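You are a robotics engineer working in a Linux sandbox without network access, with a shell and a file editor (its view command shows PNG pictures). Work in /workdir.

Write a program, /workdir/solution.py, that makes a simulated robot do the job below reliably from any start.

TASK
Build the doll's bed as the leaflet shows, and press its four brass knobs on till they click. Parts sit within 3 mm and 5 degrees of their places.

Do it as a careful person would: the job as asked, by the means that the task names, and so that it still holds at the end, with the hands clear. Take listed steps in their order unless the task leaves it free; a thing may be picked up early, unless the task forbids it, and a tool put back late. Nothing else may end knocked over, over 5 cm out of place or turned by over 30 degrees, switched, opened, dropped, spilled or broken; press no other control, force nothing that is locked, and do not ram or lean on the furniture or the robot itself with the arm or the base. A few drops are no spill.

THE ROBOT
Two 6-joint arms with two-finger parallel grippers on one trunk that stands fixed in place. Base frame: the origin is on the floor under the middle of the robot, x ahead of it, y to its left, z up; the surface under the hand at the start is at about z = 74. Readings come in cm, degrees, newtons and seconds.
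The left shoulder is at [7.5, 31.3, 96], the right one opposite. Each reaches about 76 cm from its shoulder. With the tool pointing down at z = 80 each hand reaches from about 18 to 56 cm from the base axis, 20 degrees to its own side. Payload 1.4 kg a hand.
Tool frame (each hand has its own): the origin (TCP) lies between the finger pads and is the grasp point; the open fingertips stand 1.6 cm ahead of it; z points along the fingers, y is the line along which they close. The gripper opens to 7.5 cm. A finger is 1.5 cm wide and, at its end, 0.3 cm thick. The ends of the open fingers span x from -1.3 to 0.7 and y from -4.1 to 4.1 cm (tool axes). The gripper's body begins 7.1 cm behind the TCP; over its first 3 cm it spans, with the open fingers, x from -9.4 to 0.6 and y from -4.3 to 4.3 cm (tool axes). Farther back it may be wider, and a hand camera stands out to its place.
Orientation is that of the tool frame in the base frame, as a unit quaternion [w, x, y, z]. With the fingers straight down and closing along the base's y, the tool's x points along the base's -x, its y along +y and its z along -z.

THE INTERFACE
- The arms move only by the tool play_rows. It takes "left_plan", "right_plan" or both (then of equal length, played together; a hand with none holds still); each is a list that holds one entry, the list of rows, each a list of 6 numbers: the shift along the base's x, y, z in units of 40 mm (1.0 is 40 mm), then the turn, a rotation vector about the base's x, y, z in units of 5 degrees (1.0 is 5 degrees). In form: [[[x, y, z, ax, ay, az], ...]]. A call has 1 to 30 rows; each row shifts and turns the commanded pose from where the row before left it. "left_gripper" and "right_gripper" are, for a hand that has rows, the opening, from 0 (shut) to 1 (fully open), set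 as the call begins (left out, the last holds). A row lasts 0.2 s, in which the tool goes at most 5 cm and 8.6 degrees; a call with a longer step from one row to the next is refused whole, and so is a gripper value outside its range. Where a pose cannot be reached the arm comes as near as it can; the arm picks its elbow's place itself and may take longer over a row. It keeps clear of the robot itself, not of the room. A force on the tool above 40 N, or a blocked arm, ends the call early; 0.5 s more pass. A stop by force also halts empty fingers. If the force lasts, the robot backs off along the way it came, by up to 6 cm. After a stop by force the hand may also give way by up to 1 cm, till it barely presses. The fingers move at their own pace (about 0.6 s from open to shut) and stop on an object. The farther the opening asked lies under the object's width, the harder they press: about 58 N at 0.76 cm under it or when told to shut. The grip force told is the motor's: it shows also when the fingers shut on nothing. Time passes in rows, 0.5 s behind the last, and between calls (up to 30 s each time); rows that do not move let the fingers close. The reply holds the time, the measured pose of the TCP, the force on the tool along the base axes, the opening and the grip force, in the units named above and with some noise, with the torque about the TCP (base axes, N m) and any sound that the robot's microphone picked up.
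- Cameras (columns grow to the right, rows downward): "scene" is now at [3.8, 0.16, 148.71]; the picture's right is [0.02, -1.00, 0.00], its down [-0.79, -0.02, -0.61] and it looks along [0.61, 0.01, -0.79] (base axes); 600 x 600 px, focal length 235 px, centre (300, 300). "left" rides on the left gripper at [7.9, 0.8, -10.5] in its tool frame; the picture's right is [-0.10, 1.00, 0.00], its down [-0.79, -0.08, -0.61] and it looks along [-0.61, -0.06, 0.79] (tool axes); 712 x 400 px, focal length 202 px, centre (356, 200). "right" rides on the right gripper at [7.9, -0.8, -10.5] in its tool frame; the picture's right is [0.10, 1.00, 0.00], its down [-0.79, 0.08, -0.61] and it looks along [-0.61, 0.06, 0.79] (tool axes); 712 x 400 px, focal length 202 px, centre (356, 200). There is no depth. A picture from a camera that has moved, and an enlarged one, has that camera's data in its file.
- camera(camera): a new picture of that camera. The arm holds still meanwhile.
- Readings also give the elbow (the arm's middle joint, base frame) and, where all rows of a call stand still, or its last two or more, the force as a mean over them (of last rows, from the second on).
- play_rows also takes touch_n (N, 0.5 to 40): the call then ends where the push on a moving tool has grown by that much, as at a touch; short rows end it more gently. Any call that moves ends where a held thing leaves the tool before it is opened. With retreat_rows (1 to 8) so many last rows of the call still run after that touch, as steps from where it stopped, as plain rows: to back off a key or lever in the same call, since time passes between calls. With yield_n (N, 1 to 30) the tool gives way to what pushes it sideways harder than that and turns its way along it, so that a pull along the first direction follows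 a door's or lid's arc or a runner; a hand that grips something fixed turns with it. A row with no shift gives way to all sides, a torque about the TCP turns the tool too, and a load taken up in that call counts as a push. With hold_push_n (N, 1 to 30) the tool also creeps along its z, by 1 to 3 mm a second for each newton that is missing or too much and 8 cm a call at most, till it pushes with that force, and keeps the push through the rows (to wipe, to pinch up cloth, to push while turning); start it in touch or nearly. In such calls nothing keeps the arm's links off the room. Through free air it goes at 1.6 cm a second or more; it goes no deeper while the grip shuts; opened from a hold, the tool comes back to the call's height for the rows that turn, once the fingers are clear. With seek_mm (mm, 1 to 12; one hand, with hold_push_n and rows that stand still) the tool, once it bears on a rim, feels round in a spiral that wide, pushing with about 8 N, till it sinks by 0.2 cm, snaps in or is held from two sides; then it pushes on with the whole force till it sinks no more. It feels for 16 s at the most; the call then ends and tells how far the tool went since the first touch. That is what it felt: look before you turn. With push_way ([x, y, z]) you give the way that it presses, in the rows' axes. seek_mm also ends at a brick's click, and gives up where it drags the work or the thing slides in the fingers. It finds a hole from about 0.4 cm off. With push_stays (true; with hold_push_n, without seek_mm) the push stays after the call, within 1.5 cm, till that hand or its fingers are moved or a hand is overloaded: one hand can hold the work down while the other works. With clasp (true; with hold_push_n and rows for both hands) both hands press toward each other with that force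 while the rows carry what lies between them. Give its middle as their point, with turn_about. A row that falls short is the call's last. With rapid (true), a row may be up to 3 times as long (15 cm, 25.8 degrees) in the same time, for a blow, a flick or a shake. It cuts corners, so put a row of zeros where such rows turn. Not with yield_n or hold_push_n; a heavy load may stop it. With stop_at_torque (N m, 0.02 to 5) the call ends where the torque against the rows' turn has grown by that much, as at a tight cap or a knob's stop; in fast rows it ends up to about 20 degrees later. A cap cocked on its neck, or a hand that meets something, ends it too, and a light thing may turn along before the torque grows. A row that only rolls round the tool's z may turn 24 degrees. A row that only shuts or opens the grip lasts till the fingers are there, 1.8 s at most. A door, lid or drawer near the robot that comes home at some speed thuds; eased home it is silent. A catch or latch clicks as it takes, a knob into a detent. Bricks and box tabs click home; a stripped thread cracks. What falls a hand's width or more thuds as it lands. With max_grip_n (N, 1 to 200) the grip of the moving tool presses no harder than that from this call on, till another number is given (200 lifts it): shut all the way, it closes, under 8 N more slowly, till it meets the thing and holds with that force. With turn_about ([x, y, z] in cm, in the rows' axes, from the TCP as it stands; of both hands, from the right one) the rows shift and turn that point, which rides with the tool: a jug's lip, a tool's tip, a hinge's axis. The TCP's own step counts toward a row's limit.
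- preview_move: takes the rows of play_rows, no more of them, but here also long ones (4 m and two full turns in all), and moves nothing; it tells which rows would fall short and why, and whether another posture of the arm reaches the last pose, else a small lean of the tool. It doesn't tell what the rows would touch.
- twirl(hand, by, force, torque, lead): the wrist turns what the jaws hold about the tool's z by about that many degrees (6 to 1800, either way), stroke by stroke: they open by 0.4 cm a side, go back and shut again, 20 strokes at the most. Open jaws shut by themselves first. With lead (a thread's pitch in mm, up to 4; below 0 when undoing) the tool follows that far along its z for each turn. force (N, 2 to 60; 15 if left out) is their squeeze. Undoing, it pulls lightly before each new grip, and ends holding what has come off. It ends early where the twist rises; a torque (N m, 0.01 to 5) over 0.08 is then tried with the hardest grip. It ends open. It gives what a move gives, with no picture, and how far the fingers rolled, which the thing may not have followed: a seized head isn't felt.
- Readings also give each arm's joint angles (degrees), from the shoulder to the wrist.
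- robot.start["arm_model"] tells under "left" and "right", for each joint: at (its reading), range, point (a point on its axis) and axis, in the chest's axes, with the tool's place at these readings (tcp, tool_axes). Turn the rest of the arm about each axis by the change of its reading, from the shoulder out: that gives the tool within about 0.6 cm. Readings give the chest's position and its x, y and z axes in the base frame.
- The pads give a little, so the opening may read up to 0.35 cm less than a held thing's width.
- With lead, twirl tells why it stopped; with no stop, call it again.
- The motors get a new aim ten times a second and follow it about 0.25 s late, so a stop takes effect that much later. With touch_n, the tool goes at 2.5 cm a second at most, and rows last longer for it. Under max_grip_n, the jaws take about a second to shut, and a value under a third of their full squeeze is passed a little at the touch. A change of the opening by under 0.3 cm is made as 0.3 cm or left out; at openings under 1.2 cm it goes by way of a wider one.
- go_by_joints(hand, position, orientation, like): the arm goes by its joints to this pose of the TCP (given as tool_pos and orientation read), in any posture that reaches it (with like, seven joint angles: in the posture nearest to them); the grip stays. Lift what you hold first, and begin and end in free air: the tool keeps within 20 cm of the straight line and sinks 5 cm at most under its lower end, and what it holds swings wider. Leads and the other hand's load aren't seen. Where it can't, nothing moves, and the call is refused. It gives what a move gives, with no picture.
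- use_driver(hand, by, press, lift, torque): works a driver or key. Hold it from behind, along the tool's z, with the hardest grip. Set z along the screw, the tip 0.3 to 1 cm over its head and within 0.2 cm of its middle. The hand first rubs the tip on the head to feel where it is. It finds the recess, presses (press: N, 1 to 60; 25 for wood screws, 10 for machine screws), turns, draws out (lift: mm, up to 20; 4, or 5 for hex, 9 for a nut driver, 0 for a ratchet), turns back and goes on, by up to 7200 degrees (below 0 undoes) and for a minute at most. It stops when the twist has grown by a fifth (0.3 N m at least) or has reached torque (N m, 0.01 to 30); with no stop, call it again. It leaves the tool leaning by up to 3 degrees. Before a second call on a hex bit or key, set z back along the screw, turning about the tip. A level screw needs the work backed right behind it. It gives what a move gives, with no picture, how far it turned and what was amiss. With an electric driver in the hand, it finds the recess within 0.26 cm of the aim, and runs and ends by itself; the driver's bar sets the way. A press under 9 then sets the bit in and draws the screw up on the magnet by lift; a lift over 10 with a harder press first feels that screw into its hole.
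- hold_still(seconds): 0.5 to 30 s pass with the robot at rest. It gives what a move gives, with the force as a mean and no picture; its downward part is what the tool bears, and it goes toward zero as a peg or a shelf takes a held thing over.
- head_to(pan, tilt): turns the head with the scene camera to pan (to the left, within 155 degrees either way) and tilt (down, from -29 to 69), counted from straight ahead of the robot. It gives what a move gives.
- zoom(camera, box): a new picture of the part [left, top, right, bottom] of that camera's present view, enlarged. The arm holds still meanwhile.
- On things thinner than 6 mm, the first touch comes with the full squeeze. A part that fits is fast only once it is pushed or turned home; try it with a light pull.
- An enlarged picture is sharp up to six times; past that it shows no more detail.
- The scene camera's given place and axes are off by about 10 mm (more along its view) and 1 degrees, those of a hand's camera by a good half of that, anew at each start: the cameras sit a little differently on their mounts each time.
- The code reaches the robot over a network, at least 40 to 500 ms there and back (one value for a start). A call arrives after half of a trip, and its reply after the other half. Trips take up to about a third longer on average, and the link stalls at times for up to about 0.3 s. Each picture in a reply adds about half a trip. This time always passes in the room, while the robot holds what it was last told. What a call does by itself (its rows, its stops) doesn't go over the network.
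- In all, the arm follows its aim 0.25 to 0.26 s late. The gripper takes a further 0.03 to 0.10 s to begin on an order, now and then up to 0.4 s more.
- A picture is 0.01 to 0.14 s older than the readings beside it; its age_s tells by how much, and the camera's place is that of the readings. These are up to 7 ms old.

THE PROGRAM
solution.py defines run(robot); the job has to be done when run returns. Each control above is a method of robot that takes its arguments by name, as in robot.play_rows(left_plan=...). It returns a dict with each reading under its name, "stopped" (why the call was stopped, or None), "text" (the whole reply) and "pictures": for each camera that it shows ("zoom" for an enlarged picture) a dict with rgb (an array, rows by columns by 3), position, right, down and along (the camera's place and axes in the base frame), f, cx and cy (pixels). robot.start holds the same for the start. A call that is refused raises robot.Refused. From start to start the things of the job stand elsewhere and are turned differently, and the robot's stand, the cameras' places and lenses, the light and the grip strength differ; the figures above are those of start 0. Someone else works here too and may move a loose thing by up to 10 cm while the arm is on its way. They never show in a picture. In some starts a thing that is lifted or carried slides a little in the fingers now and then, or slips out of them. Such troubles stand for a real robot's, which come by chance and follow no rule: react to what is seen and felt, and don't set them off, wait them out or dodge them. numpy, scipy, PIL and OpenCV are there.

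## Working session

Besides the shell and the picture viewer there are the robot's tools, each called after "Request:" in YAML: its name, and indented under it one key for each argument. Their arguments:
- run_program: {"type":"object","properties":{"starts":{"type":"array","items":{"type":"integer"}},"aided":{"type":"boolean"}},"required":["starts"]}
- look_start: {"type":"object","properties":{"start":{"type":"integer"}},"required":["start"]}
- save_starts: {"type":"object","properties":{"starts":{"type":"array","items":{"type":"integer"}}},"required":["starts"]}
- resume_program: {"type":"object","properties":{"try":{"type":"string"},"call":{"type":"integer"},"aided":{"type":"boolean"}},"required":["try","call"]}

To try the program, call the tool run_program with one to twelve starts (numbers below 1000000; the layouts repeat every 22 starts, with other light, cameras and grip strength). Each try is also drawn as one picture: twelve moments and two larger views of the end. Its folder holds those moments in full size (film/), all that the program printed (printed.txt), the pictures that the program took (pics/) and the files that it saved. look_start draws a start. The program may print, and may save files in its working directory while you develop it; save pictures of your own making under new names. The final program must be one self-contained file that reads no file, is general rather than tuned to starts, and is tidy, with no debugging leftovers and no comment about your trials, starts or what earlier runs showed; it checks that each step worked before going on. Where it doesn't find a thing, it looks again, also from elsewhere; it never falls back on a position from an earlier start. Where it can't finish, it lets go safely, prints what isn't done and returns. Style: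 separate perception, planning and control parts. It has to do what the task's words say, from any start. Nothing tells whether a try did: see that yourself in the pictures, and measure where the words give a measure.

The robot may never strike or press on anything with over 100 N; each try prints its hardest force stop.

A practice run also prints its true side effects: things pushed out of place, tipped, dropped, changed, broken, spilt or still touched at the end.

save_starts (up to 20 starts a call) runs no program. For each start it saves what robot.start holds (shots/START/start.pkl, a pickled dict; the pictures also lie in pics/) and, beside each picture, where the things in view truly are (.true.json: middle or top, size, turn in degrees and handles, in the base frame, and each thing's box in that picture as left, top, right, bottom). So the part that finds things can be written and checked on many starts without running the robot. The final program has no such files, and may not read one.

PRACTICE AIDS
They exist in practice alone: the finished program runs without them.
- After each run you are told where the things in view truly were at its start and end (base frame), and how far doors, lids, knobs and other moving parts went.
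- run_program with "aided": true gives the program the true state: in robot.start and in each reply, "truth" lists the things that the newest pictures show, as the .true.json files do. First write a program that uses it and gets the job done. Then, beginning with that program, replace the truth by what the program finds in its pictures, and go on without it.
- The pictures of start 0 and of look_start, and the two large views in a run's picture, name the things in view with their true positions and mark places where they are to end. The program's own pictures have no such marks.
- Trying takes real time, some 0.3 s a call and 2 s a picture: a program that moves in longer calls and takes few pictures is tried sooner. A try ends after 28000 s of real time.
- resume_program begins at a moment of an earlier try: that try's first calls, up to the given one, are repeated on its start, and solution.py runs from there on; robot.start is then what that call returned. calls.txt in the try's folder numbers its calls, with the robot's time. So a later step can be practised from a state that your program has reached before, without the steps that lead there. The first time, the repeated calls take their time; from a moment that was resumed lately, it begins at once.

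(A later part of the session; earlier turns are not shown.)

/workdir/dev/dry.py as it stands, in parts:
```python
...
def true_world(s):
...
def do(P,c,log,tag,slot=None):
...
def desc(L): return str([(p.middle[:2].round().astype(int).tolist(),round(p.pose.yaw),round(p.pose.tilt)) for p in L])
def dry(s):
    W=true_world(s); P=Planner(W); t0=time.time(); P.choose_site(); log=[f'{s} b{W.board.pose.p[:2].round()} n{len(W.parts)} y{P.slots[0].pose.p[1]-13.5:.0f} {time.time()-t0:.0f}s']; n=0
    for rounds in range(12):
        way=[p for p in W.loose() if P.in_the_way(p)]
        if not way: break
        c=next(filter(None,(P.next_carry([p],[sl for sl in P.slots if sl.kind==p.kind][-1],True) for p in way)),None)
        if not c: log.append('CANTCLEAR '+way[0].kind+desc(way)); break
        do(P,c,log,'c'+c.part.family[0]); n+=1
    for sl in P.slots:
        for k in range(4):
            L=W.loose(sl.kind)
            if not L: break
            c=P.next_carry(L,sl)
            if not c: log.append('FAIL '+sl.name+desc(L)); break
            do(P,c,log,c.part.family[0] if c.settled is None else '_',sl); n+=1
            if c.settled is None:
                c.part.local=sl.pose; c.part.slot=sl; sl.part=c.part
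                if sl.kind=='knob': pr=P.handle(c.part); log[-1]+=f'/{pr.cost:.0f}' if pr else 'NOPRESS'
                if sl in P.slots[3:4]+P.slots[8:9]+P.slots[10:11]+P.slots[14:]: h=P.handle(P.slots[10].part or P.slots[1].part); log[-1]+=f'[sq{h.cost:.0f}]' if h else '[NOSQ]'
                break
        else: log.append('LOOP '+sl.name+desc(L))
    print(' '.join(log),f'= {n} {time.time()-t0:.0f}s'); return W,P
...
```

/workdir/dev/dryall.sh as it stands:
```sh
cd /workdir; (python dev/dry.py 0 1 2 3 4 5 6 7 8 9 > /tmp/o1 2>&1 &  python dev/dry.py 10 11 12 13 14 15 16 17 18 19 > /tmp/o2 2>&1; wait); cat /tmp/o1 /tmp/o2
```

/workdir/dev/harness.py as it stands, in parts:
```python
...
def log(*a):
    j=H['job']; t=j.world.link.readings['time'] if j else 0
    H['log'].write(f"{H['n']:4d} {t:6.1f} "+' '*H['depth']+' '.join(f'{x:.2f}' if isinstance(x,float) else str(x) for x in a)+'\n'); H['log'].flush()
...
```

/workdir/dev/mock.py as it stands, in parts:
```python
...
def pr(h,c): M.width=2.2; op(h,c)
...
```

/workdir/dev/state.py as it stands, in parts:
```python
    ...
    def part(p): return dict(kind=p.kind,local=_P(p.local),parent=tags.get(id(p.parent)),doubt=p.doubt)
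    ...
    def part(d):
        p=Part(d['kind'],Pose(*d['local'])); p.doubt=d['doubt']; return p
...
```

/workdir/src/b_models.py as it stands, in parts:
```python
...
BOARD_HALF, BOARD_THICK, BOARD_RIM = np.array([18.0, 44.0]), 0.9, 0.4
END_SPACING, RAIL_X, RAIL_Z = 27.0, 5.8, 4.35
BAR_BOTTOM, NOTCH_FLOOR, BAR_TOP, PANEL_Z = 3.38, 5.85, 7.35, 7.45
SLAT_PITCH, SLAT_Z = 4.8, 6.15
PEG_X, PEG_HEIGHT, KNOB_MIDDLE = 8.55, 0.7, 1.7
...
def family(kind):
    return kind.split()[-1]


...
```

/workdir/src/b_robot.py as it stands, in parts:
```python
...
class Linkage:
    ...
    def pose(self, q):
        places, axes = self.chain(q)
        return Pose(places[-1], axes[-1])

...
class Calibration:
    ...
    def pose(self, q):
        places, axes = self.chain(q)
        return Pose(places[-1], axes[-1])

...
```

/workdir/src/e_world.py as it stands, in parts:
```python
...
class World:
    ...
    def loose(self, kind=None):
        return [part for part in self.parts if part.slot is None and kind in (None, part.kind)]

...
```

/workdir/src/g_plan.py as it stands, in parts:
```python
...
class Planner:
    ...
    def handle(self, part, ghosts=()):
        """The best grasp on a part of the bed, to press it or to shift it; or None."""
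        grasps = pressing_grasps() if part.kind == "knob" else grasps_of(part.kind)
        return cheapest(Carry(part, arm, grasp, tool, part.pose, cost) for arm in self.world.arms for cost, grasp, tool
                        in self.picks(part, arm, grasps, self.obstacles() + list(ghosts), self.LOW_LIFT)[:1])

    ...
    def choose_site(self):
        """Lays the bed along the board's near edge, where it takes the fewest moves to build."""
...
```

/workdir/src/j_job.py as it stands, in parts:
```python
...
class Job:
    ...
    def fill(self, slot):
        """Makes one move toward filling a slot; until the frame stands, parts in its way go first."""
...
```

```bash
cd /workdir && sed -i 's/END_SPACING, RAIL_X, RAIL_Z = 27.0, 5.8, 4.35/END_SPACING, RAIL_X, RAIL_Z = 27.0, 5.8, 4.43/; s/SLAT_PITCH, SLAT_Z = 4.8, 6.15/SLAT_PITCH, SLAT_Z = 4.8, 6.28/' src/b_models.py && python - <<'EOF'
s=open('/workdir/dev/dry.py').read(); a=s.index('def dry(s)'); b=s.index('VERB=0')
s=s[:a]+'''def dry(s):
    W=true_world(s); P=Planner(W); t0=time.time(); P.choose_site(); log=[f'{s} n{len(W.parts)} y{P.slots[0].pose.p[1]-13.5:.0f} {time.time()-t0:.0f}s']; n=[0]
    J=Job.__new__(Job); J.world,J.planner,J.cleared=W,P,collections.Counter(); J.search=lambda k:None
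    def move(c,sl):
        do(P,c,log,c.part.family[0] if c.settled is None else '_' if sl is cur else 'c'+c.part.family[0],sl); n[0]+=1
        if c.settled is None:
            c.part.local=sl.pose; c.part.slot=sl; sl.part=c.part
            if sl.kind=='knob': pr=P.handle(c.part); log[-1]+=f'/{pr.cost:.0f}' if pr else 'NOPRESS'
            if sl in P.slots[3:4]+P.slots[8:9]+P.slots[10:11]+P.slots[14:]: h=P.handle(P.slots[10].part or P.slots[1].part); log[-1]+='' if h else '[NOSQ]'
    J.move=move
    for cur in P.slots:
        for k in range(12):
            if cur.part or not W.loose(cur.kind): break
            try: J.fill(cur)
            except Setback: log.append('FAIL '+cur.name+desc(W.loose(cur.kind))); break
        else: log.append('LOOP '+cur.name)
    print(' '.join(log),f'= {n[0]} {time.time()-t0:.0f}s'); return W,P
'''+s[b:]
open('/workdir/dev/dry.py','w').write(s)
EOF
bash dev/dryall.sh; python dev/mock.py 3 2>&1 | tail -3
```

```text
0 n15 y-5 3s ckR5 ckR5 ckR5 eL1 eR2 _L4 rR1 rL2!L sL1 sL3!L sL2!L sL1!L _L25 _L24 _L24 _L24 _L24 _L24 _L24 _L24 _L24 _L24 _L24 _L24 LOOP slat 3 pR1!L pR0 _R7 kR3!L/1 kR1/0 _R4 kR1!L/0 _R5 kR1/0 = 33 18s
1 n15 y-6 3s ckR4 ckR6 eL2 eR1 _L5 rR2 rL3!L sL1 _L6 sR3 sL1 sL2!L sL9~!L pR2!L pR1 _R6 kR3/5 kR2/1 kR2!L/0 kR1/0 = 20 10s
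2 n15 y-7 3s ckR4 ckR3 ckR5 ckR5 eL2 eR2 _L5 rR2 rL3!L sL1 _L5 sR2 sL1 sL2!L sL3!L pR2!L pR0 kR3/5 kR1/1 kR1!L/0 kR1/0 = 21 11s
3 n15 y0 3s csL4 csL6 ckR4 ckR5 eL2 eR3 _L5 rR2 rL2 sL1 sL2!L sL1 sL1 sL6~ pR2 pR1 _R5 kR3/2 kR1/2 _R4 kR1!L/0 kR1/0 = 22 10s
4 n15 y-12 3s csR4 ckR6 eL2 eR1 rR2 rL3 sR1 _L3 sR1 sL1 sL3 sL2 pR1 pR0 _R5 kR3/3 kR1/0 _R6 kR1/0 _R6 kR1/0 = 21 12s
5 n15 y6 3s csL5 ckR5 ckR5 eL1 eL2!L rL2 rL1!L sL1 sL1!L sL1 sL1!L sL2!L FAIL tall panel[([48, -21], 0, 0)] FAIL short panel[([48, -16], 0, 0)] kR1/0 kR1/1 kR1!L/0 kL2!L/0 = 16 8s
6 n15 y2 3s csL10~ ckR8 ckR5 eL1 eR2 rL2 rL6~!L sL1 sL1!L sL1!L sL1!L sL1!L pR2 pR0 kR3/1 _R4 kR1/1 _R5 kR2!L/0 _R8~ kR1/0 = 21 10s
7 n15 y-6 4s csL4 ckR6 ckR5 eL1 eR1 rR1 rL2!L sL1 sL3!L sL1 sL1!L sL6~!L pR1 pR0 kR3/2 kR1/0 _R4 kR1!L/0 _R6 kR1/0 = 20 10s
8 n14 y-18 3s csR3 ckR5 ckR6 ckR7 eR2 eR1 rR1 rR1 sL1 sR1 sL2 sR3 sL6~ pR1 pR1 kR3/3 kR1/0 _L4 kL1!L/0 = 19 10s
9 n15 y0 3s csL5 ckR8~ ckR4 eL2 eR1 _L5 rR2 rL2!L sL1 sL2!L sL1 sL1!L sL2 pR2 pR1 _R6 kR3/2 _R4 kR1/2 _R4 kR1!L/0 _R5 kR1/0 = 23 10s
10 n15 y-12 3s ceR4 ckR5 eL2 eR1 rR2 rL3 sL1 _L4 sR1 sL1 sL6~ _L24 _L23 _L23 _L23 _L23 _L23 _L23 _L23 _L23 _L23 _L23 _L23 LOOP slat 3 pR1!L pR0 kR3/3 _R4 kR1/0 _R6 kR2!L/0 FAIL near knob of the short end[([30, -16], 115, 90)] = 30 18s
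11 n15 y0 2s ckL5 ckR6 ckR4 eL1 eR3 rL3 rL1!L sL1 sL1!L sL1!L sL1!L sL6~!L pR2!L pR0 kL2/1 kR1/0 kR2!L/0 FAIL near knob of the short end[([29, 18], -14, 90)] = 17 7s
12 n15 y-8 4s csL6 ckR9~ ckR7 ckL5 eL2 eR1 _L5 rR1 rL4!L sL1 _L5 sR2 sL1 sL2 sL9~ pR2 pR0 kL3/5 kR1/1 kR2!L/0 _R3 kR1/0 = 22 12s
13 n15 y-12 3s csR3 ckL5 ckR8 ckR8~ eL2 eR1 rR2 rL3!L sL1!L sR0 sL1!L sL3!L sL5~!L pR1 pR0 kL2/3 kR1/0 kR1!L/0 _R5 kR1/0 = 20 11s
14 n15 y2 3s csL4 ckR5 ckR5 eL2 eR2 _L5 rR2 rL2!L sL1 sL1!L sL1 sL1!L sL2 pR3 pR1 kR4/2 kR1/2 _R4 kR1!L/0 _R4 kR0/0 = 21 8s
15 n15 y-15 3s csL8~ csL8 ckR7~ ckR5 ckR6 eL2 eR1 rR1 rR2 sL1 _L3 sR1 sL1 _L4 sR2 sL6~ pR1 pR0 _R6 kL2/3 kR1/0 _R5 kR2/0 kR1/0 = 24 13s
16 n14 y-16 2s ckR4 ckR4 ckR6 eR2 eR1 rR1 rR1 sL1 sR2 sL1 _L4 sR1 sL6~ pR1 pR1 kR3/3 kR1/0 kR3!L/0 = 18 8s
17 n15 y-2 4s ckR4 ckR3 eL2 eR2 _L5 rR2 rL2 sL1 sL2!L sL1 sL1 sL2 pR2!L pR0 kR3!L/3 kR1/1 kR2!L/0 _R3 kR1/0 = 19 9s
18 n15 y2 4s csL6 ckR3 ckR5 eL2 eR2 _L5 rR2 rL2 sL1 sL1 sL1 sL1 sL6~ pR3!L pR1 kR3!L/2 kR1/2 kR1!L/0 _R5 kR1/0 = 20 10s
19 n15 y0 3s ckR4 ckR4 ckL5 eL2 eR2 _L5 rR2 _L5!R2 rL1!L sL1 sL2!L sL1 sL2!L sL6~ pR2 pR1 _L5 kL2/2 kR2/2 _R4 kR1!L/0 _R5 kR1/0 = 23 10s
undone [] calls 794 pics 441 real 17 cpu 19
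```

```bash
cd /workdir && wc -l src/*.py && ls dev
```

```text
   263 src/a_geometry.py
   111 src/b_models.py
   213 src/b_robot.py
   299 src/c_fit.py
   265 src/d_find.py
   272 src/e_world.py
   207 src/f_grasps.py
   393 src/g_plan.py
   151 src/h_drive.py
   348 src/i_hand.py
   197 src/j_job.py
  2719 total
b.sh
base.py
build.sh
cfg.json
draw.py
dry.py
dryall.sh
env.py
ev.sh
fric.py
harness.py
kin.py
layouts.json
mock.py
mont.py
param.py
rp.py
seg.sh
shape.py
state.py
surv.py
svy.py
truth.py
util.py
why.py
x_press.py
```

```bash
cd /workdir && cat src/g_plan.py
```

```text
# ======================================================================================
# Planning: reach, clearance, routes and the order of moves
# ======================================================================================

class Carry:
    """One pick and put: the tool's pose at the pick, and the part's pose when let go."""

    def __init__(self, part, arm, grasp, pick, release, cost):
        self.part, self.arm, self.grasp, self.pick, self.release = part, arm, grasp, pick, release
        self.cost, self.settled = cost, None


def cheapest(carries):
    return min((carry for carry in carries if carry), key=lambda carry: carry.cost, default=None)


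def gap_between(part, bodies):
    balls = part.solid.balls
    return (box_gaps(part.pose(balls[:, :3]), bodies) - balls[:, 3]).min()


def stacked(poses):
    return np.array([pose.p for pose in poses]), np.array([pose.R for pose in poses])


def chained(a, b):
    """Each pose of one stack chained with each of another."""
    return (a[0][..., None, :] + np.einsum("...ij,nj->...ni", a[1], b[0]), a[1][..., None, :, :] @ b[1])


class Planner:
    LIFT, LOW_LIFT = 5.0, 2.8
    PLAY = 0.55
    JOINT_MARGIN = np.array([4, 4, 15, 4, 4, 4])
    TRANSIT_GAP = 2.2
    BEAM = screen((-6, 6, -10, 10, 0, 70))  # along the scene camera's line of sight

    def __init__(self, world):
        self.world = world
        behind = BOARD_HALF[0] + 2
        keep_out = screen((behind, 70, -25, 25, -1, 8), (behind + 2, 70, -25, 25, -1, 27),
                          (behind + 2, 70, -80, 80, -1, 4), (-60, 70, -100, -70, -1, 100))
        self.fixtures = [Frame(Pose(), world.board, keep_out),
                         Frame(Pose(), None, screen(*(np.transpose(b).ravel() for b in TRUNK_BOXES)))]
        self.slots = []

    def obstacles(self, *without):
        return [thing for thing in self.world.things if thing not in without] + self.fixtures

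    def ghosts(self, slots):
        """The parts that the bed still lacks, as bodies in their places."""
        return [Frame(slot.pose, None, SOLIDS[slot.kind]) for slot in slots if slot.part is None]

    def _gaps(self, centres, radii, obstacles, floor):
        """Least distance of each set of balls from the obstacles and from what they stand on."""
        flat = centres.reshape(-1, 3)
        low, high = flat.min(0), flat.max(0)
        near = [body for body in obstacles if norm(np.clip(middle := body.pose(body.solid.centre), low, high) - middle)
                < body.solid.radius + 10]
        gaps = box_gaps(centres, near)
        if floor:
            table = centres[..., 2] - self.world.board.pose.p[2] + BOARD_THICK
            gaps = np.minimum(gaps, np.minimum(table, box_gaps(centres, [self.world.board])) + 0.15)
        return (gaps - radii).min(-1)

    def clearance(self, arm, q, opening, obstacles, load=None, floor=True):
        """Least gap of the arm at these readings; its bulkier parts count as larger than they are."""
        places, axes = arm.calibration.chain(q)
        hand = gripper_balls(opening)
        hand[:, 3] += 0.5 * (hand[:, 2] < -4.5)
        if load is not None:
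            hand = np.vstack([hand, np.c_[load.local(load.solid.balls[:, :3]), load.solid.balls[:, 3]]])
        sets = [(places[-1], axes[-1], hand)] + [(places[k], axes[k], balls + (0, 0, 0, 1))
                                                 for k, balls in LINK_BALLS.items()]
        centres = np.concatenate([p[..., None, :] + balls[:, :3] @ np.swapaxes(R, -1, -2) for p, R, balls in sets], -2)
        return self._gaps(centres, np.concatenate([balls[:, 3] for *_, balls in sets]), obstacles, floor)

    def _strain(self, arm, q):
        room = np.minimum(q - arm.linkage.low, arm.linkage.high - q) - self.JOINT_MARGIN
        room = np.nan_to_num(room, nan=-1).min(-1)
        return np.where(room > 0, ramp(room, 14, 0), np.inf)

    def rate(self, arm, p, R, opening, rise, obstacles=None):
        """Cost of coming down by `rise` to each tool pose; without obstacles, a quick estimate."""
        cost = np.full(p.shape[:-1], np.inf)
        corners = box(-0.5, 0.6, -opening / 2, opening / 2, TIP_Z, TIP_Z)[::2]
        corners = np.vstack([corners, box(-9.8, 0.6, -4.9, 4.9, -5.4, -5.4)[::2], (12, 0, -10.5)])
        lowest = p[..., 2] + (R[..., 2, :] @ corners.T).min(-1)
        pick = (lowest > floor_at(self.world.board, p[..., 0], p[..., 1]) - 0.9 * (obstacles is not None)) & (R[..., 2, 2] < 0.3)
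        p, R = p[pick], R[pick]
        qs = [arm.calibration.solve(p + EZ * rise * share, R) for share in (0, 1)]
        own = np.maximum(*(self._strain(arm, q) for q in qs))
        own += ramp(np.linalg.norm(p - arm.linkage.base, axis=1), 40, 70)
        within = np.isfinite(own)
        if obstacles is not None and within.any():
            low, high = (q[within] for q in qs)
            gap = self.clearance(arm, np.array([low, (2 * low + high) / 3, high]), opening, obstacles).min(0)
            own[within] += np.where(gap > 0.2, 2 * ramp(gap, 0.55, 0.2), np.inf)
        cost[pick] = own
        return cost

    def options(self, arm, kind, grasps, poses, rise, obstacles=None, picking=False):
        """For each pose of a part and each grasp: the least cost, and the symmetry that gives it."""
        turns, extra = zip(*symmetries(kind))
        p, R = chained(chained(stacked(poses), stacked(turns)),
                       stacked([grasp.approach if picking else grasp.local for grasp in grasps]))
        widths = np.array([grasp.span if picking else grasp.width for grasp in grasps])
        cost = np.zeros(p.shape[:-1])
        for width in set(widths):
            same = widths == width
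            cost[..., same] = self.rate(arm, p[:, :, same], R[:, :, same], width + 2 * self.PLAY, rise, obstacles)
        cost += np.array(extra)[:, None]
        return cost.min(1), cost.argmin(1)

    def picks(self, part, arm, grasps, obstacles, rise=LIFT):
        """The grasps that can take a part as it lies, each with its cost and tool pose, best first."""
        if not grasps:
            return []
        cost, turn = self.options(arm, part.kind, grasps, [part.pose], rise, obstacles, picking=True)
        turns = symmetries(part.kind)
        return sorted(((c + grasp.cost, grasp, part.pose @ turns[k][0] @ grasp.approach)
                       for c, k, grasp in zip(cost[0], turn[0], grasps) if np.isfinite(c)), key=first)

    def _carry(self, part, arm, picks, pose, rise, obstacles):
        if not picks:
            return None
        put, turn = self.options(arm, part.kind, [grasp for _, grasp, _ in picks], [pose], rise, obstacles)
        k = np.argmin(total := put[0] + [cost for cost, _, _ in picks])
        release = pose @ symmetries(part.kind)[turn[0, k]][0]
        return Carry(part, arm, *picks[k][1:], release, total[k]) if np.isfinite(total[k]) else None

    @staticmethod
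    def _grasps(part, rough):
        return (rough_grasps if rough else grasps_of)(part.kind, nearest_roll(part.kind, part.pose))

    def direct(self, part, slot, rough=False, ghosts=(), exact=True):
        """The cheapest way of taking a part to its slot in one grip, or None."""
        if rough and part.kind == "knob":
            return None
        grasps = self._grasps(part, rough)
        at_pick, at_put = (self.obstacles(*w) + list(ghosts) if exact else None for w in ((), (part,)))
        return cheapest(self._carry(part, arm, self.picks(part, arm, grasps, at_pick), slot.pose,
                                    HOVER[part.kind], at_put) for arm in self.world.arms)

    def handle(self, part, ghosts=()):
        """The best grasp on a part of the bed, to press it or to shift it; or None."""
        grasps = pressing_grasps() if part.kind == "knob" else grasps_of(part.kind)
        return cheapest(Carry(part, arm, grasp, tool, part.pose, cost) for arm in self.world.arms for cost, grasp, tool
                        in self.picks(part, arm, grasps, self.obstacles() + list(ghosts), self.LOW_LIFT)[:1])

    def room_before(self, kind):
        """What the bed takes up on the felt by the time that parts of a kind have their turn."""
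        if family(kind) == "end" or kind == "rail" and self.slots[1].part is None:
            return self.ghosts(self.slots[:{"tall end": 0, "short end": 1, "rail": 2}[kind]])
        middle = self.slots[0].pose.toward(self.slots[1].pose, 0.5)
        return [Frame(middle, None, screen((-9.6, 9.6, -16.1, 16.1, 0, 7.5)))] + self.ghosts(self.slots[:2])

    def _spots(self, part, obstacles, count=300):
        """Free places on the felt, each as the pose of letting go, the pose after, and a cost."""
        random, board, solid = np.random.default_rng(0), self.world.board.pose, part.solid
        roll = nearest_roll(part.kind, part.pose)
        if part.kind == "knob":
            rolls, count = [(90, 90)], count // 2
        elif part.family == "end" or roll == 0:
            rolls = [(0, 0)]
        else:
            rolls = [(roll - 53 * np.sign(roll), roll - 90 * np.sign(roll)), (roll, roll)]
        tries = count * (60 if part.kind == "rail" else 15)
        shares = random.random((tries, 2)) ** (1.6, 1)
        middles = board(np.c_[2 - BOARD_HALF + shares * (2 * BOARD_HALF - (9, 4)), np.zeros(tries)])
        yaws = random.uniform(0, 360, tries)
        lying = resting(part.kind, rot(EX, rolls[0][1]), 0, 0, 0)
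        spread = lying(solid.balls[:, :3]) @ np.swapaxes(spin(2, yaws), 1, 2)
        borne = middles[:, None] + spread * (0.7 if part.kind in ("slat", "rail") else 1)
        inside = np.all(np.abs(board.inv(borne)[..., :2]) < BOARD_HALF - 2, (1, 2))
        gaps = np.zeros(tries)
        gaps[inside] = np.min([box_gaps((middles[:, None] + spread)[inside] + EZ * rise, obstacles) - solid.balls[:, 3]
                               for rise in (0, self.LIFT)], (0, 2))
        spots = []
        for k in np.flatnonzero(gaps > (3.5 if len(rolls) > 1 else 1.8))[:count]:
            poses = [resting(part.kind, rot(EZ, yaws[k]) @ rot(EX, angle), *middles[k])
                     for angle in rolls[k % len(rolls)]]
            spots.append((*poses, 1.5 * ramp(gaps[k], 6, 1.8)))
        return spots

    def park(self, part, slot, rough=False, for_long=False):
        """A carry to a free place from which the part goes best to its slot, or None."""
        arms, kind = self.world.arms, part.kind
        picks = [self.picks(part, arm, self._grasps(part, rough), self.obstacles()) for arm in arms]
        bed = self.room_before(kind) if for_long else []
        spots = self._spots(part, self.obstacles(part) + bed) if any(picks) and part.family != "panel" else []
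        if not spots:
            return None
        release, settled, crowding = zip(*spots)
        earlier = self.ghosts(self.slots[:self.slots.index(slot)])
        fixed = self.obstacles(*self.world.loose(), self.world.holder) + earlier
        seated = Part(kind, slot.pose)
        puts = [self.picks(seated, arm, grasps_of(kind), fixed, HOVER[kind]) for arm in arms]

        def legs(ends, poses):
            cost = np.full((len(arms), len(poses)), np.inf)
            for k, (arm, own) in enumerate(zip(arms, ends)):
                if own:
                    before, grasps, _ = zip(*own[:14])
                    cost[k] = (self.options(arm, kind, grasps, poses, self.LIFT)[0] + before).min(1)
            return cost

        there, onward = legs(picks, release), legs(puts, settled)
        away = np.array([[norm((pose.p - arm.linkage.base)[:2]) for pose in settled] for arm in arms])
        detour = (12 + away.max(0) / 20 + 10 * ramp(away.min(0), 44, 62)
                  + [abs(nearest_roll(kind, pose)) / 15 * (kind != "knob") for pose in settled])
        hopeful, safe = (there.min(0) + ahead + crowding for ahead in (np.minimum(onward.min(0), detour), detour))
        best = None
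        for k in dict.fromkeys([*np.argsort(hopeful)[:40], *np.argsort(safe)[:20]]):
            if hopeful[k] >= (best.cost - 0.7 if best else np.inf):
                continue
            a, b = there[:, k].argmin(), onward[:, k].argmin()
            carry = self._carry(part, arms[a], picks[a][:30], release[k], self.LIFT, self.obstacles(part))
            after = Part(kind, settled[k])
            if carry and not (for_long and self.in_the_way(after)):
                again = self.picks(after, arms[b], [grasp for _, grasp, _ in puts[b]],
                                   self.obstacles(part) + earlier + [after])
                ahead = {grasp: cost - grasp.cost for cost, grasp, _ in puts[b]}
                carry.settled = settled[k]
                carry.cost += min([detour[k]] + [cost + ahead[grasp] for cost, grasp, _ in again]) + crowding[k]
                best = cheapest((best, carry))
        return best

    def put_aside(self, part, arm):
        """A carry that takes a held part to a free place on the felt."""
        grasp, obstacles = Grasp(part.local.inv, arm.opening, 0), self.obstacles(part)
        spots = self._spots(part, obstacles + self.room_before(part.kind))
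        cost, turn = self.options(arm, part.kind, [grasp], [spot[0] for spot in spots], self.LIFT, obstacles)
        k = np.argmin(cost[:, 0] + [spot[2] for spot in spots])
        carry = Carry(part, arm, grasp, None, spots[k][0] @ symmetries(part.kind)[turn[k, 0]][0], cost[k, 0])
        carry.settled = spots[k][1]
        return carry

    def next_carry(self, parts, slot, for_long=False):
        """The best next move toward filling a slot with one of these parts, or None."""
        best = None
        for parking, rough, extra in ((False, False, 0), (True, False, 2), (False, True, 2), (True, True, 5)):
            if best and best.cost < extra + 3 or for_long and not parking:
                continue
            carry = cheapest(self.park(part, slot, rough, for_long) if parking else self.direct(part, slot, rough)
                             for part in parts)
            if carry:
                carry.cost += 2 * parking
            best = cheapest((best, carry))
        return best

    def in_the_way(self, part):
        """Whether a loose part lies in the bed's room, or so near that it couldn't be taken later."""
        room = self.room_before(part.kind)
        gap = gap_between(part, room)
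        if part.family in ("panel", "holder") or gap > 12:
            return False
        if gap < (4 if part.family == "end" else 1.2):
            return True
        turn = [slot.kind for slot in self.slots].index(part.kind) + (part.kind == "rail" and bool(self.slots[1].part))
        before = [Frame(slot.actual, None, SOLIDS[slot.kind]) for slot in self.slots[:turn]]
        now, then = (min([9] + [pick[0] for arm in self.world.arms for pick in
                                self.picks(part, arm, self._grasps(part, False), self.fixtures + bed)[:1]])
                     for bed in ([], before))
        return then > now + 3 or then == 9

    def choose_site(self):
        """Lays the bed along the board's near edge, where it takes the fewest moves to build."""
        board, ranked = self.world.board.pose, []
        for y in np.arange(-26, 26.1, 1.5):
            self.slots = bed_slots(board @ Pose((10.4 - BOARD_HALF[0], y, 0)))
            if max(abs(slot.pose.p[1]) for slot in self.slots[:2]) < 40:
                ranked.append((self._site_cost(), self.slots))
        ranked.sort(key=first)
        best = (np.inf, ranked[0][1])
        for cost, self.slots in ranked:
            if cost < best[0]:
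                best = min(best, (cost + self._reach_cost(), self.slots), key=first)
        self.slots = best[1]

    def _site_cost(self):
        cost = 0.0
        for thing in self.world.things:
            weight = {"rail": 8, "end": 0, "panel": 100, "holder": 100}.get(thing.family, 4)
            if weight:
                gap = gap_between(thing, self.room_before(thing.kind))
                cost += weight * ramp(gap, 3.0 if weight == 100 else 6.0, 1.2)
            slots = [slot for slot in self.slots if slot.kind == thing.kind]
            if slots and thing.family not in ("knob", "panel"):
                carry = self.direct(thing, slots[-1], exact=False)
                cost += min(carry.cost if carry else np.inf, 6)
        return cost

    def _reach_cost(self):
        """The cost of the steps that leave no choice: the far rail, the panels and the far knobs."""
        ends, rail = self.ghosts(self.slots[:2]), Part("rail", self.slots[2].pose)
        costs = [min([60] + [pick[0] for arm in self.world.arms for pick in
                             self.picks(rail, arm, grasps_of("rail"), ends + self.fixtures, HOVER["rail"])[:1]])]
        things, self.world.parts = self.world.parts, self.world.loose("tall panel") + self.world.loose("short panel")
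        for slot in self.slots[9:11]:
            for panel in self.world.loose(slot.kind):
                carry = self.direct(panel, slot, ghosts=ends)
                costs.append(carry.cost if carry else 15 if slot.kind == "tall panel" else 60)
                self.world.parts = [part for part in self.world.parts if part is not panel]
        for slot in self.slots[11:13]:
            carry = self.handle(Part("knob", slot.pose), ends)
            costs.append(1.5 * carry.cost if carry else 60)
        self.world.parts = things
        return sum(costs)

    def vantage(self, arm, pose, opening, load=None):
        """Joint angles at or near a tool pose, with room for the errors that only a look takes away."""
        offsets = np.mgrid[-3:3.1:1.5, -3:3.1:1.5, 0:4.1:2].reshape(3, -1).T
        offsets = offsets[np.argsort(np.linalg.norm(offsets, axis=1))]
        q = arm.calibration.solve(pose.p + offsets * np.array([1, 0.5])[:, None, None], pose.R + 0 * offsets[..., None])
        within = np.all(arm.linkage.room(q) > 2, 0)
        if not within.any():
            return q[0, 0]
        gaps, midway = self.clearance(arm, q[:, within], opening, self.obstacles(load), load)
        merit = np.minimum(gaps, self.TRANSIT_GAP + 0.3) - 0.15 * np.linalg.norm(offsets[within], axis=1)
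        return q[0, within][np.argmax(merit - 5 * (midway < min(gaps[0], 1.0) - 0.1))]

    def _other_arm(self, arm):
        return [body for other in self.world.arms if other is not arm for body in other.bodies]

    def lookout(self, arm, slot):
        """Joint angles from which the idle arm's camera sees a joint from the side, or None."""
        focus = joint_points(slot.kind, slot.gates[0]) + EZ * 0.3
        middle, side = focus.mean(0), np.sign(arm.linkage.base[1])
        bearing, height, away, roll = (values.ravel() for values in np.meshgrid(
            side * np.arange(45, 151, 15), (15, 25, 35, 47), (30, 38, 48, 60), (-45, 0, 45)))
        R = spin(2, bearing + 180) @ spin(1, 90 + height) @ spin(2, roll)
        ways, R = -R[..., 2], R @ rot(EY, 18)
        eyes = middle + ways * away[:, None]
        q = arm.calibration.solve(eyes - R @ arm.camera.local.p, R)
        sight = unit(self.world.scene.pose.p - middle)
        merit = np.linalg.norm(cross(ways, sight), axis=1) * np.minimum(1, 42 / away) - 0.15 * self._strain(arm, q)
        q, eyes, merit = (values[np.isfinite(merit)] for values in (q, eyes, merit))
        if not len(q):
            return None
        working = self._other_arm(arm)
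        screens = working + [part for part in self.world.parts
                             if part.slot and part.slot not in slot.supports]
        points, eyes = np.tile(focus, (len(q), 1)), np.repeat(eyes, len(focus), 0)
        hidden = np.any([body.solid.hides(body.pose.inv(points), body.pose.inv(eyes), 0.4) for body in screens], 0)
        merit -= 0.6 * hidden.reshape(len(q), -1).mean(1) + 0.0008 * np.abs(q - arm.q).max(1)
        lowered = [Frame(body.pose.shifted(-EZ * HOVER[slot.kind]), None, body.solid) for body in working]
        beam = Frame(Pose(middle, swing(EZ, sight)), None, self.BEAM)
        gaps = self.clearance(arm, q, arm.opening, self.obstacles() + working + lowered + [beam])
        merit -= 0.2 * ramp(gaps, 9, 5)
        return q[np.argmax(np.where(gaps > 5, merit, -np.inf))] if gaps.max() > 5 else None

    def route(self, arm, goal, opening, load=None):
        """Joint waypoints from where the arm is to a goal, clear of everything; or None."""
        obstacles, start = self.obstacles(load) + self._other_arm(arm), arm.q
        ends = self.clearance(arm, np.array([start, goal]), opening, obstacles, load)
        tools = [arm.calibration.pose(q) for q in (start, goal)]

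        def raised(q, tool):
            upward = [arm.calibration.solve(tool.p + EZ * rise, tool.R) for rise in (4, 9, 15, 22)]
            upward = [[node] for node in upward if arm.linkage.room(node) > 3]
            tipped = [nodes + [(nodes or [q])[0] - (0, angle, 0, 0, 0, 0)]
                      for nodes in [[]] + upward[:2] for angle in (12, 24, 36)]
            return [[q] + nodes for nodes in [[]] + upward + tipped]

        def shortfall(a, b):
            key = a.tobytes() + b.tobytes()
            if key not in checked:
                qs = np.linspace(a, b, int(np.abs(b - a).max() / 2) + 2)
                places = arm.calibration.chain(qs)[0][-1]
                needed = np.min([gap - 0.15 + 0.25 * np.maximum(np.linalg.norm(places - tool.p, axis=1) - 4, 0)
                                 for gap, tool in zip(ends, tools)], 0)
                checked[key] = np.max(np.minimum(needed, self.TRANSIT_GAP)
                                      - self.clearance(arm, qs, opening, obstacles, load))
            return checked[key]

        checked, paths = {}, []
        for a, b in itertools.product(raised(start, tools[0]), raised(goal, tools[1])):
            paths += [a + b[::-1], a + [rest_joints(arm)] + b[::-1]]
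        paths.sort(key=lambda path: np.sum(np.linalg.norm(np.diff(path, axis=0) * (1, 1, 1, .6, .5, .3), axis=1) + 5))
        for allowed in (0.0, 0.7):
            for path in paths:
                legs = sorted(zip(path, path[1:]), key=lambda leg: np.abs(leg[1] - leg[0]).max())
                if all(shortfall(a, b) <= allowed for a, b in legs):
                    return path[1:]
        return None


def rest_joints(arm):
    """Drawn back and up, so that the scene camera sees the whole board."""
    return np.array([5 * np.sign(arm.linkage.base[1]), -35, 85, 75, 0, 0.0])
```

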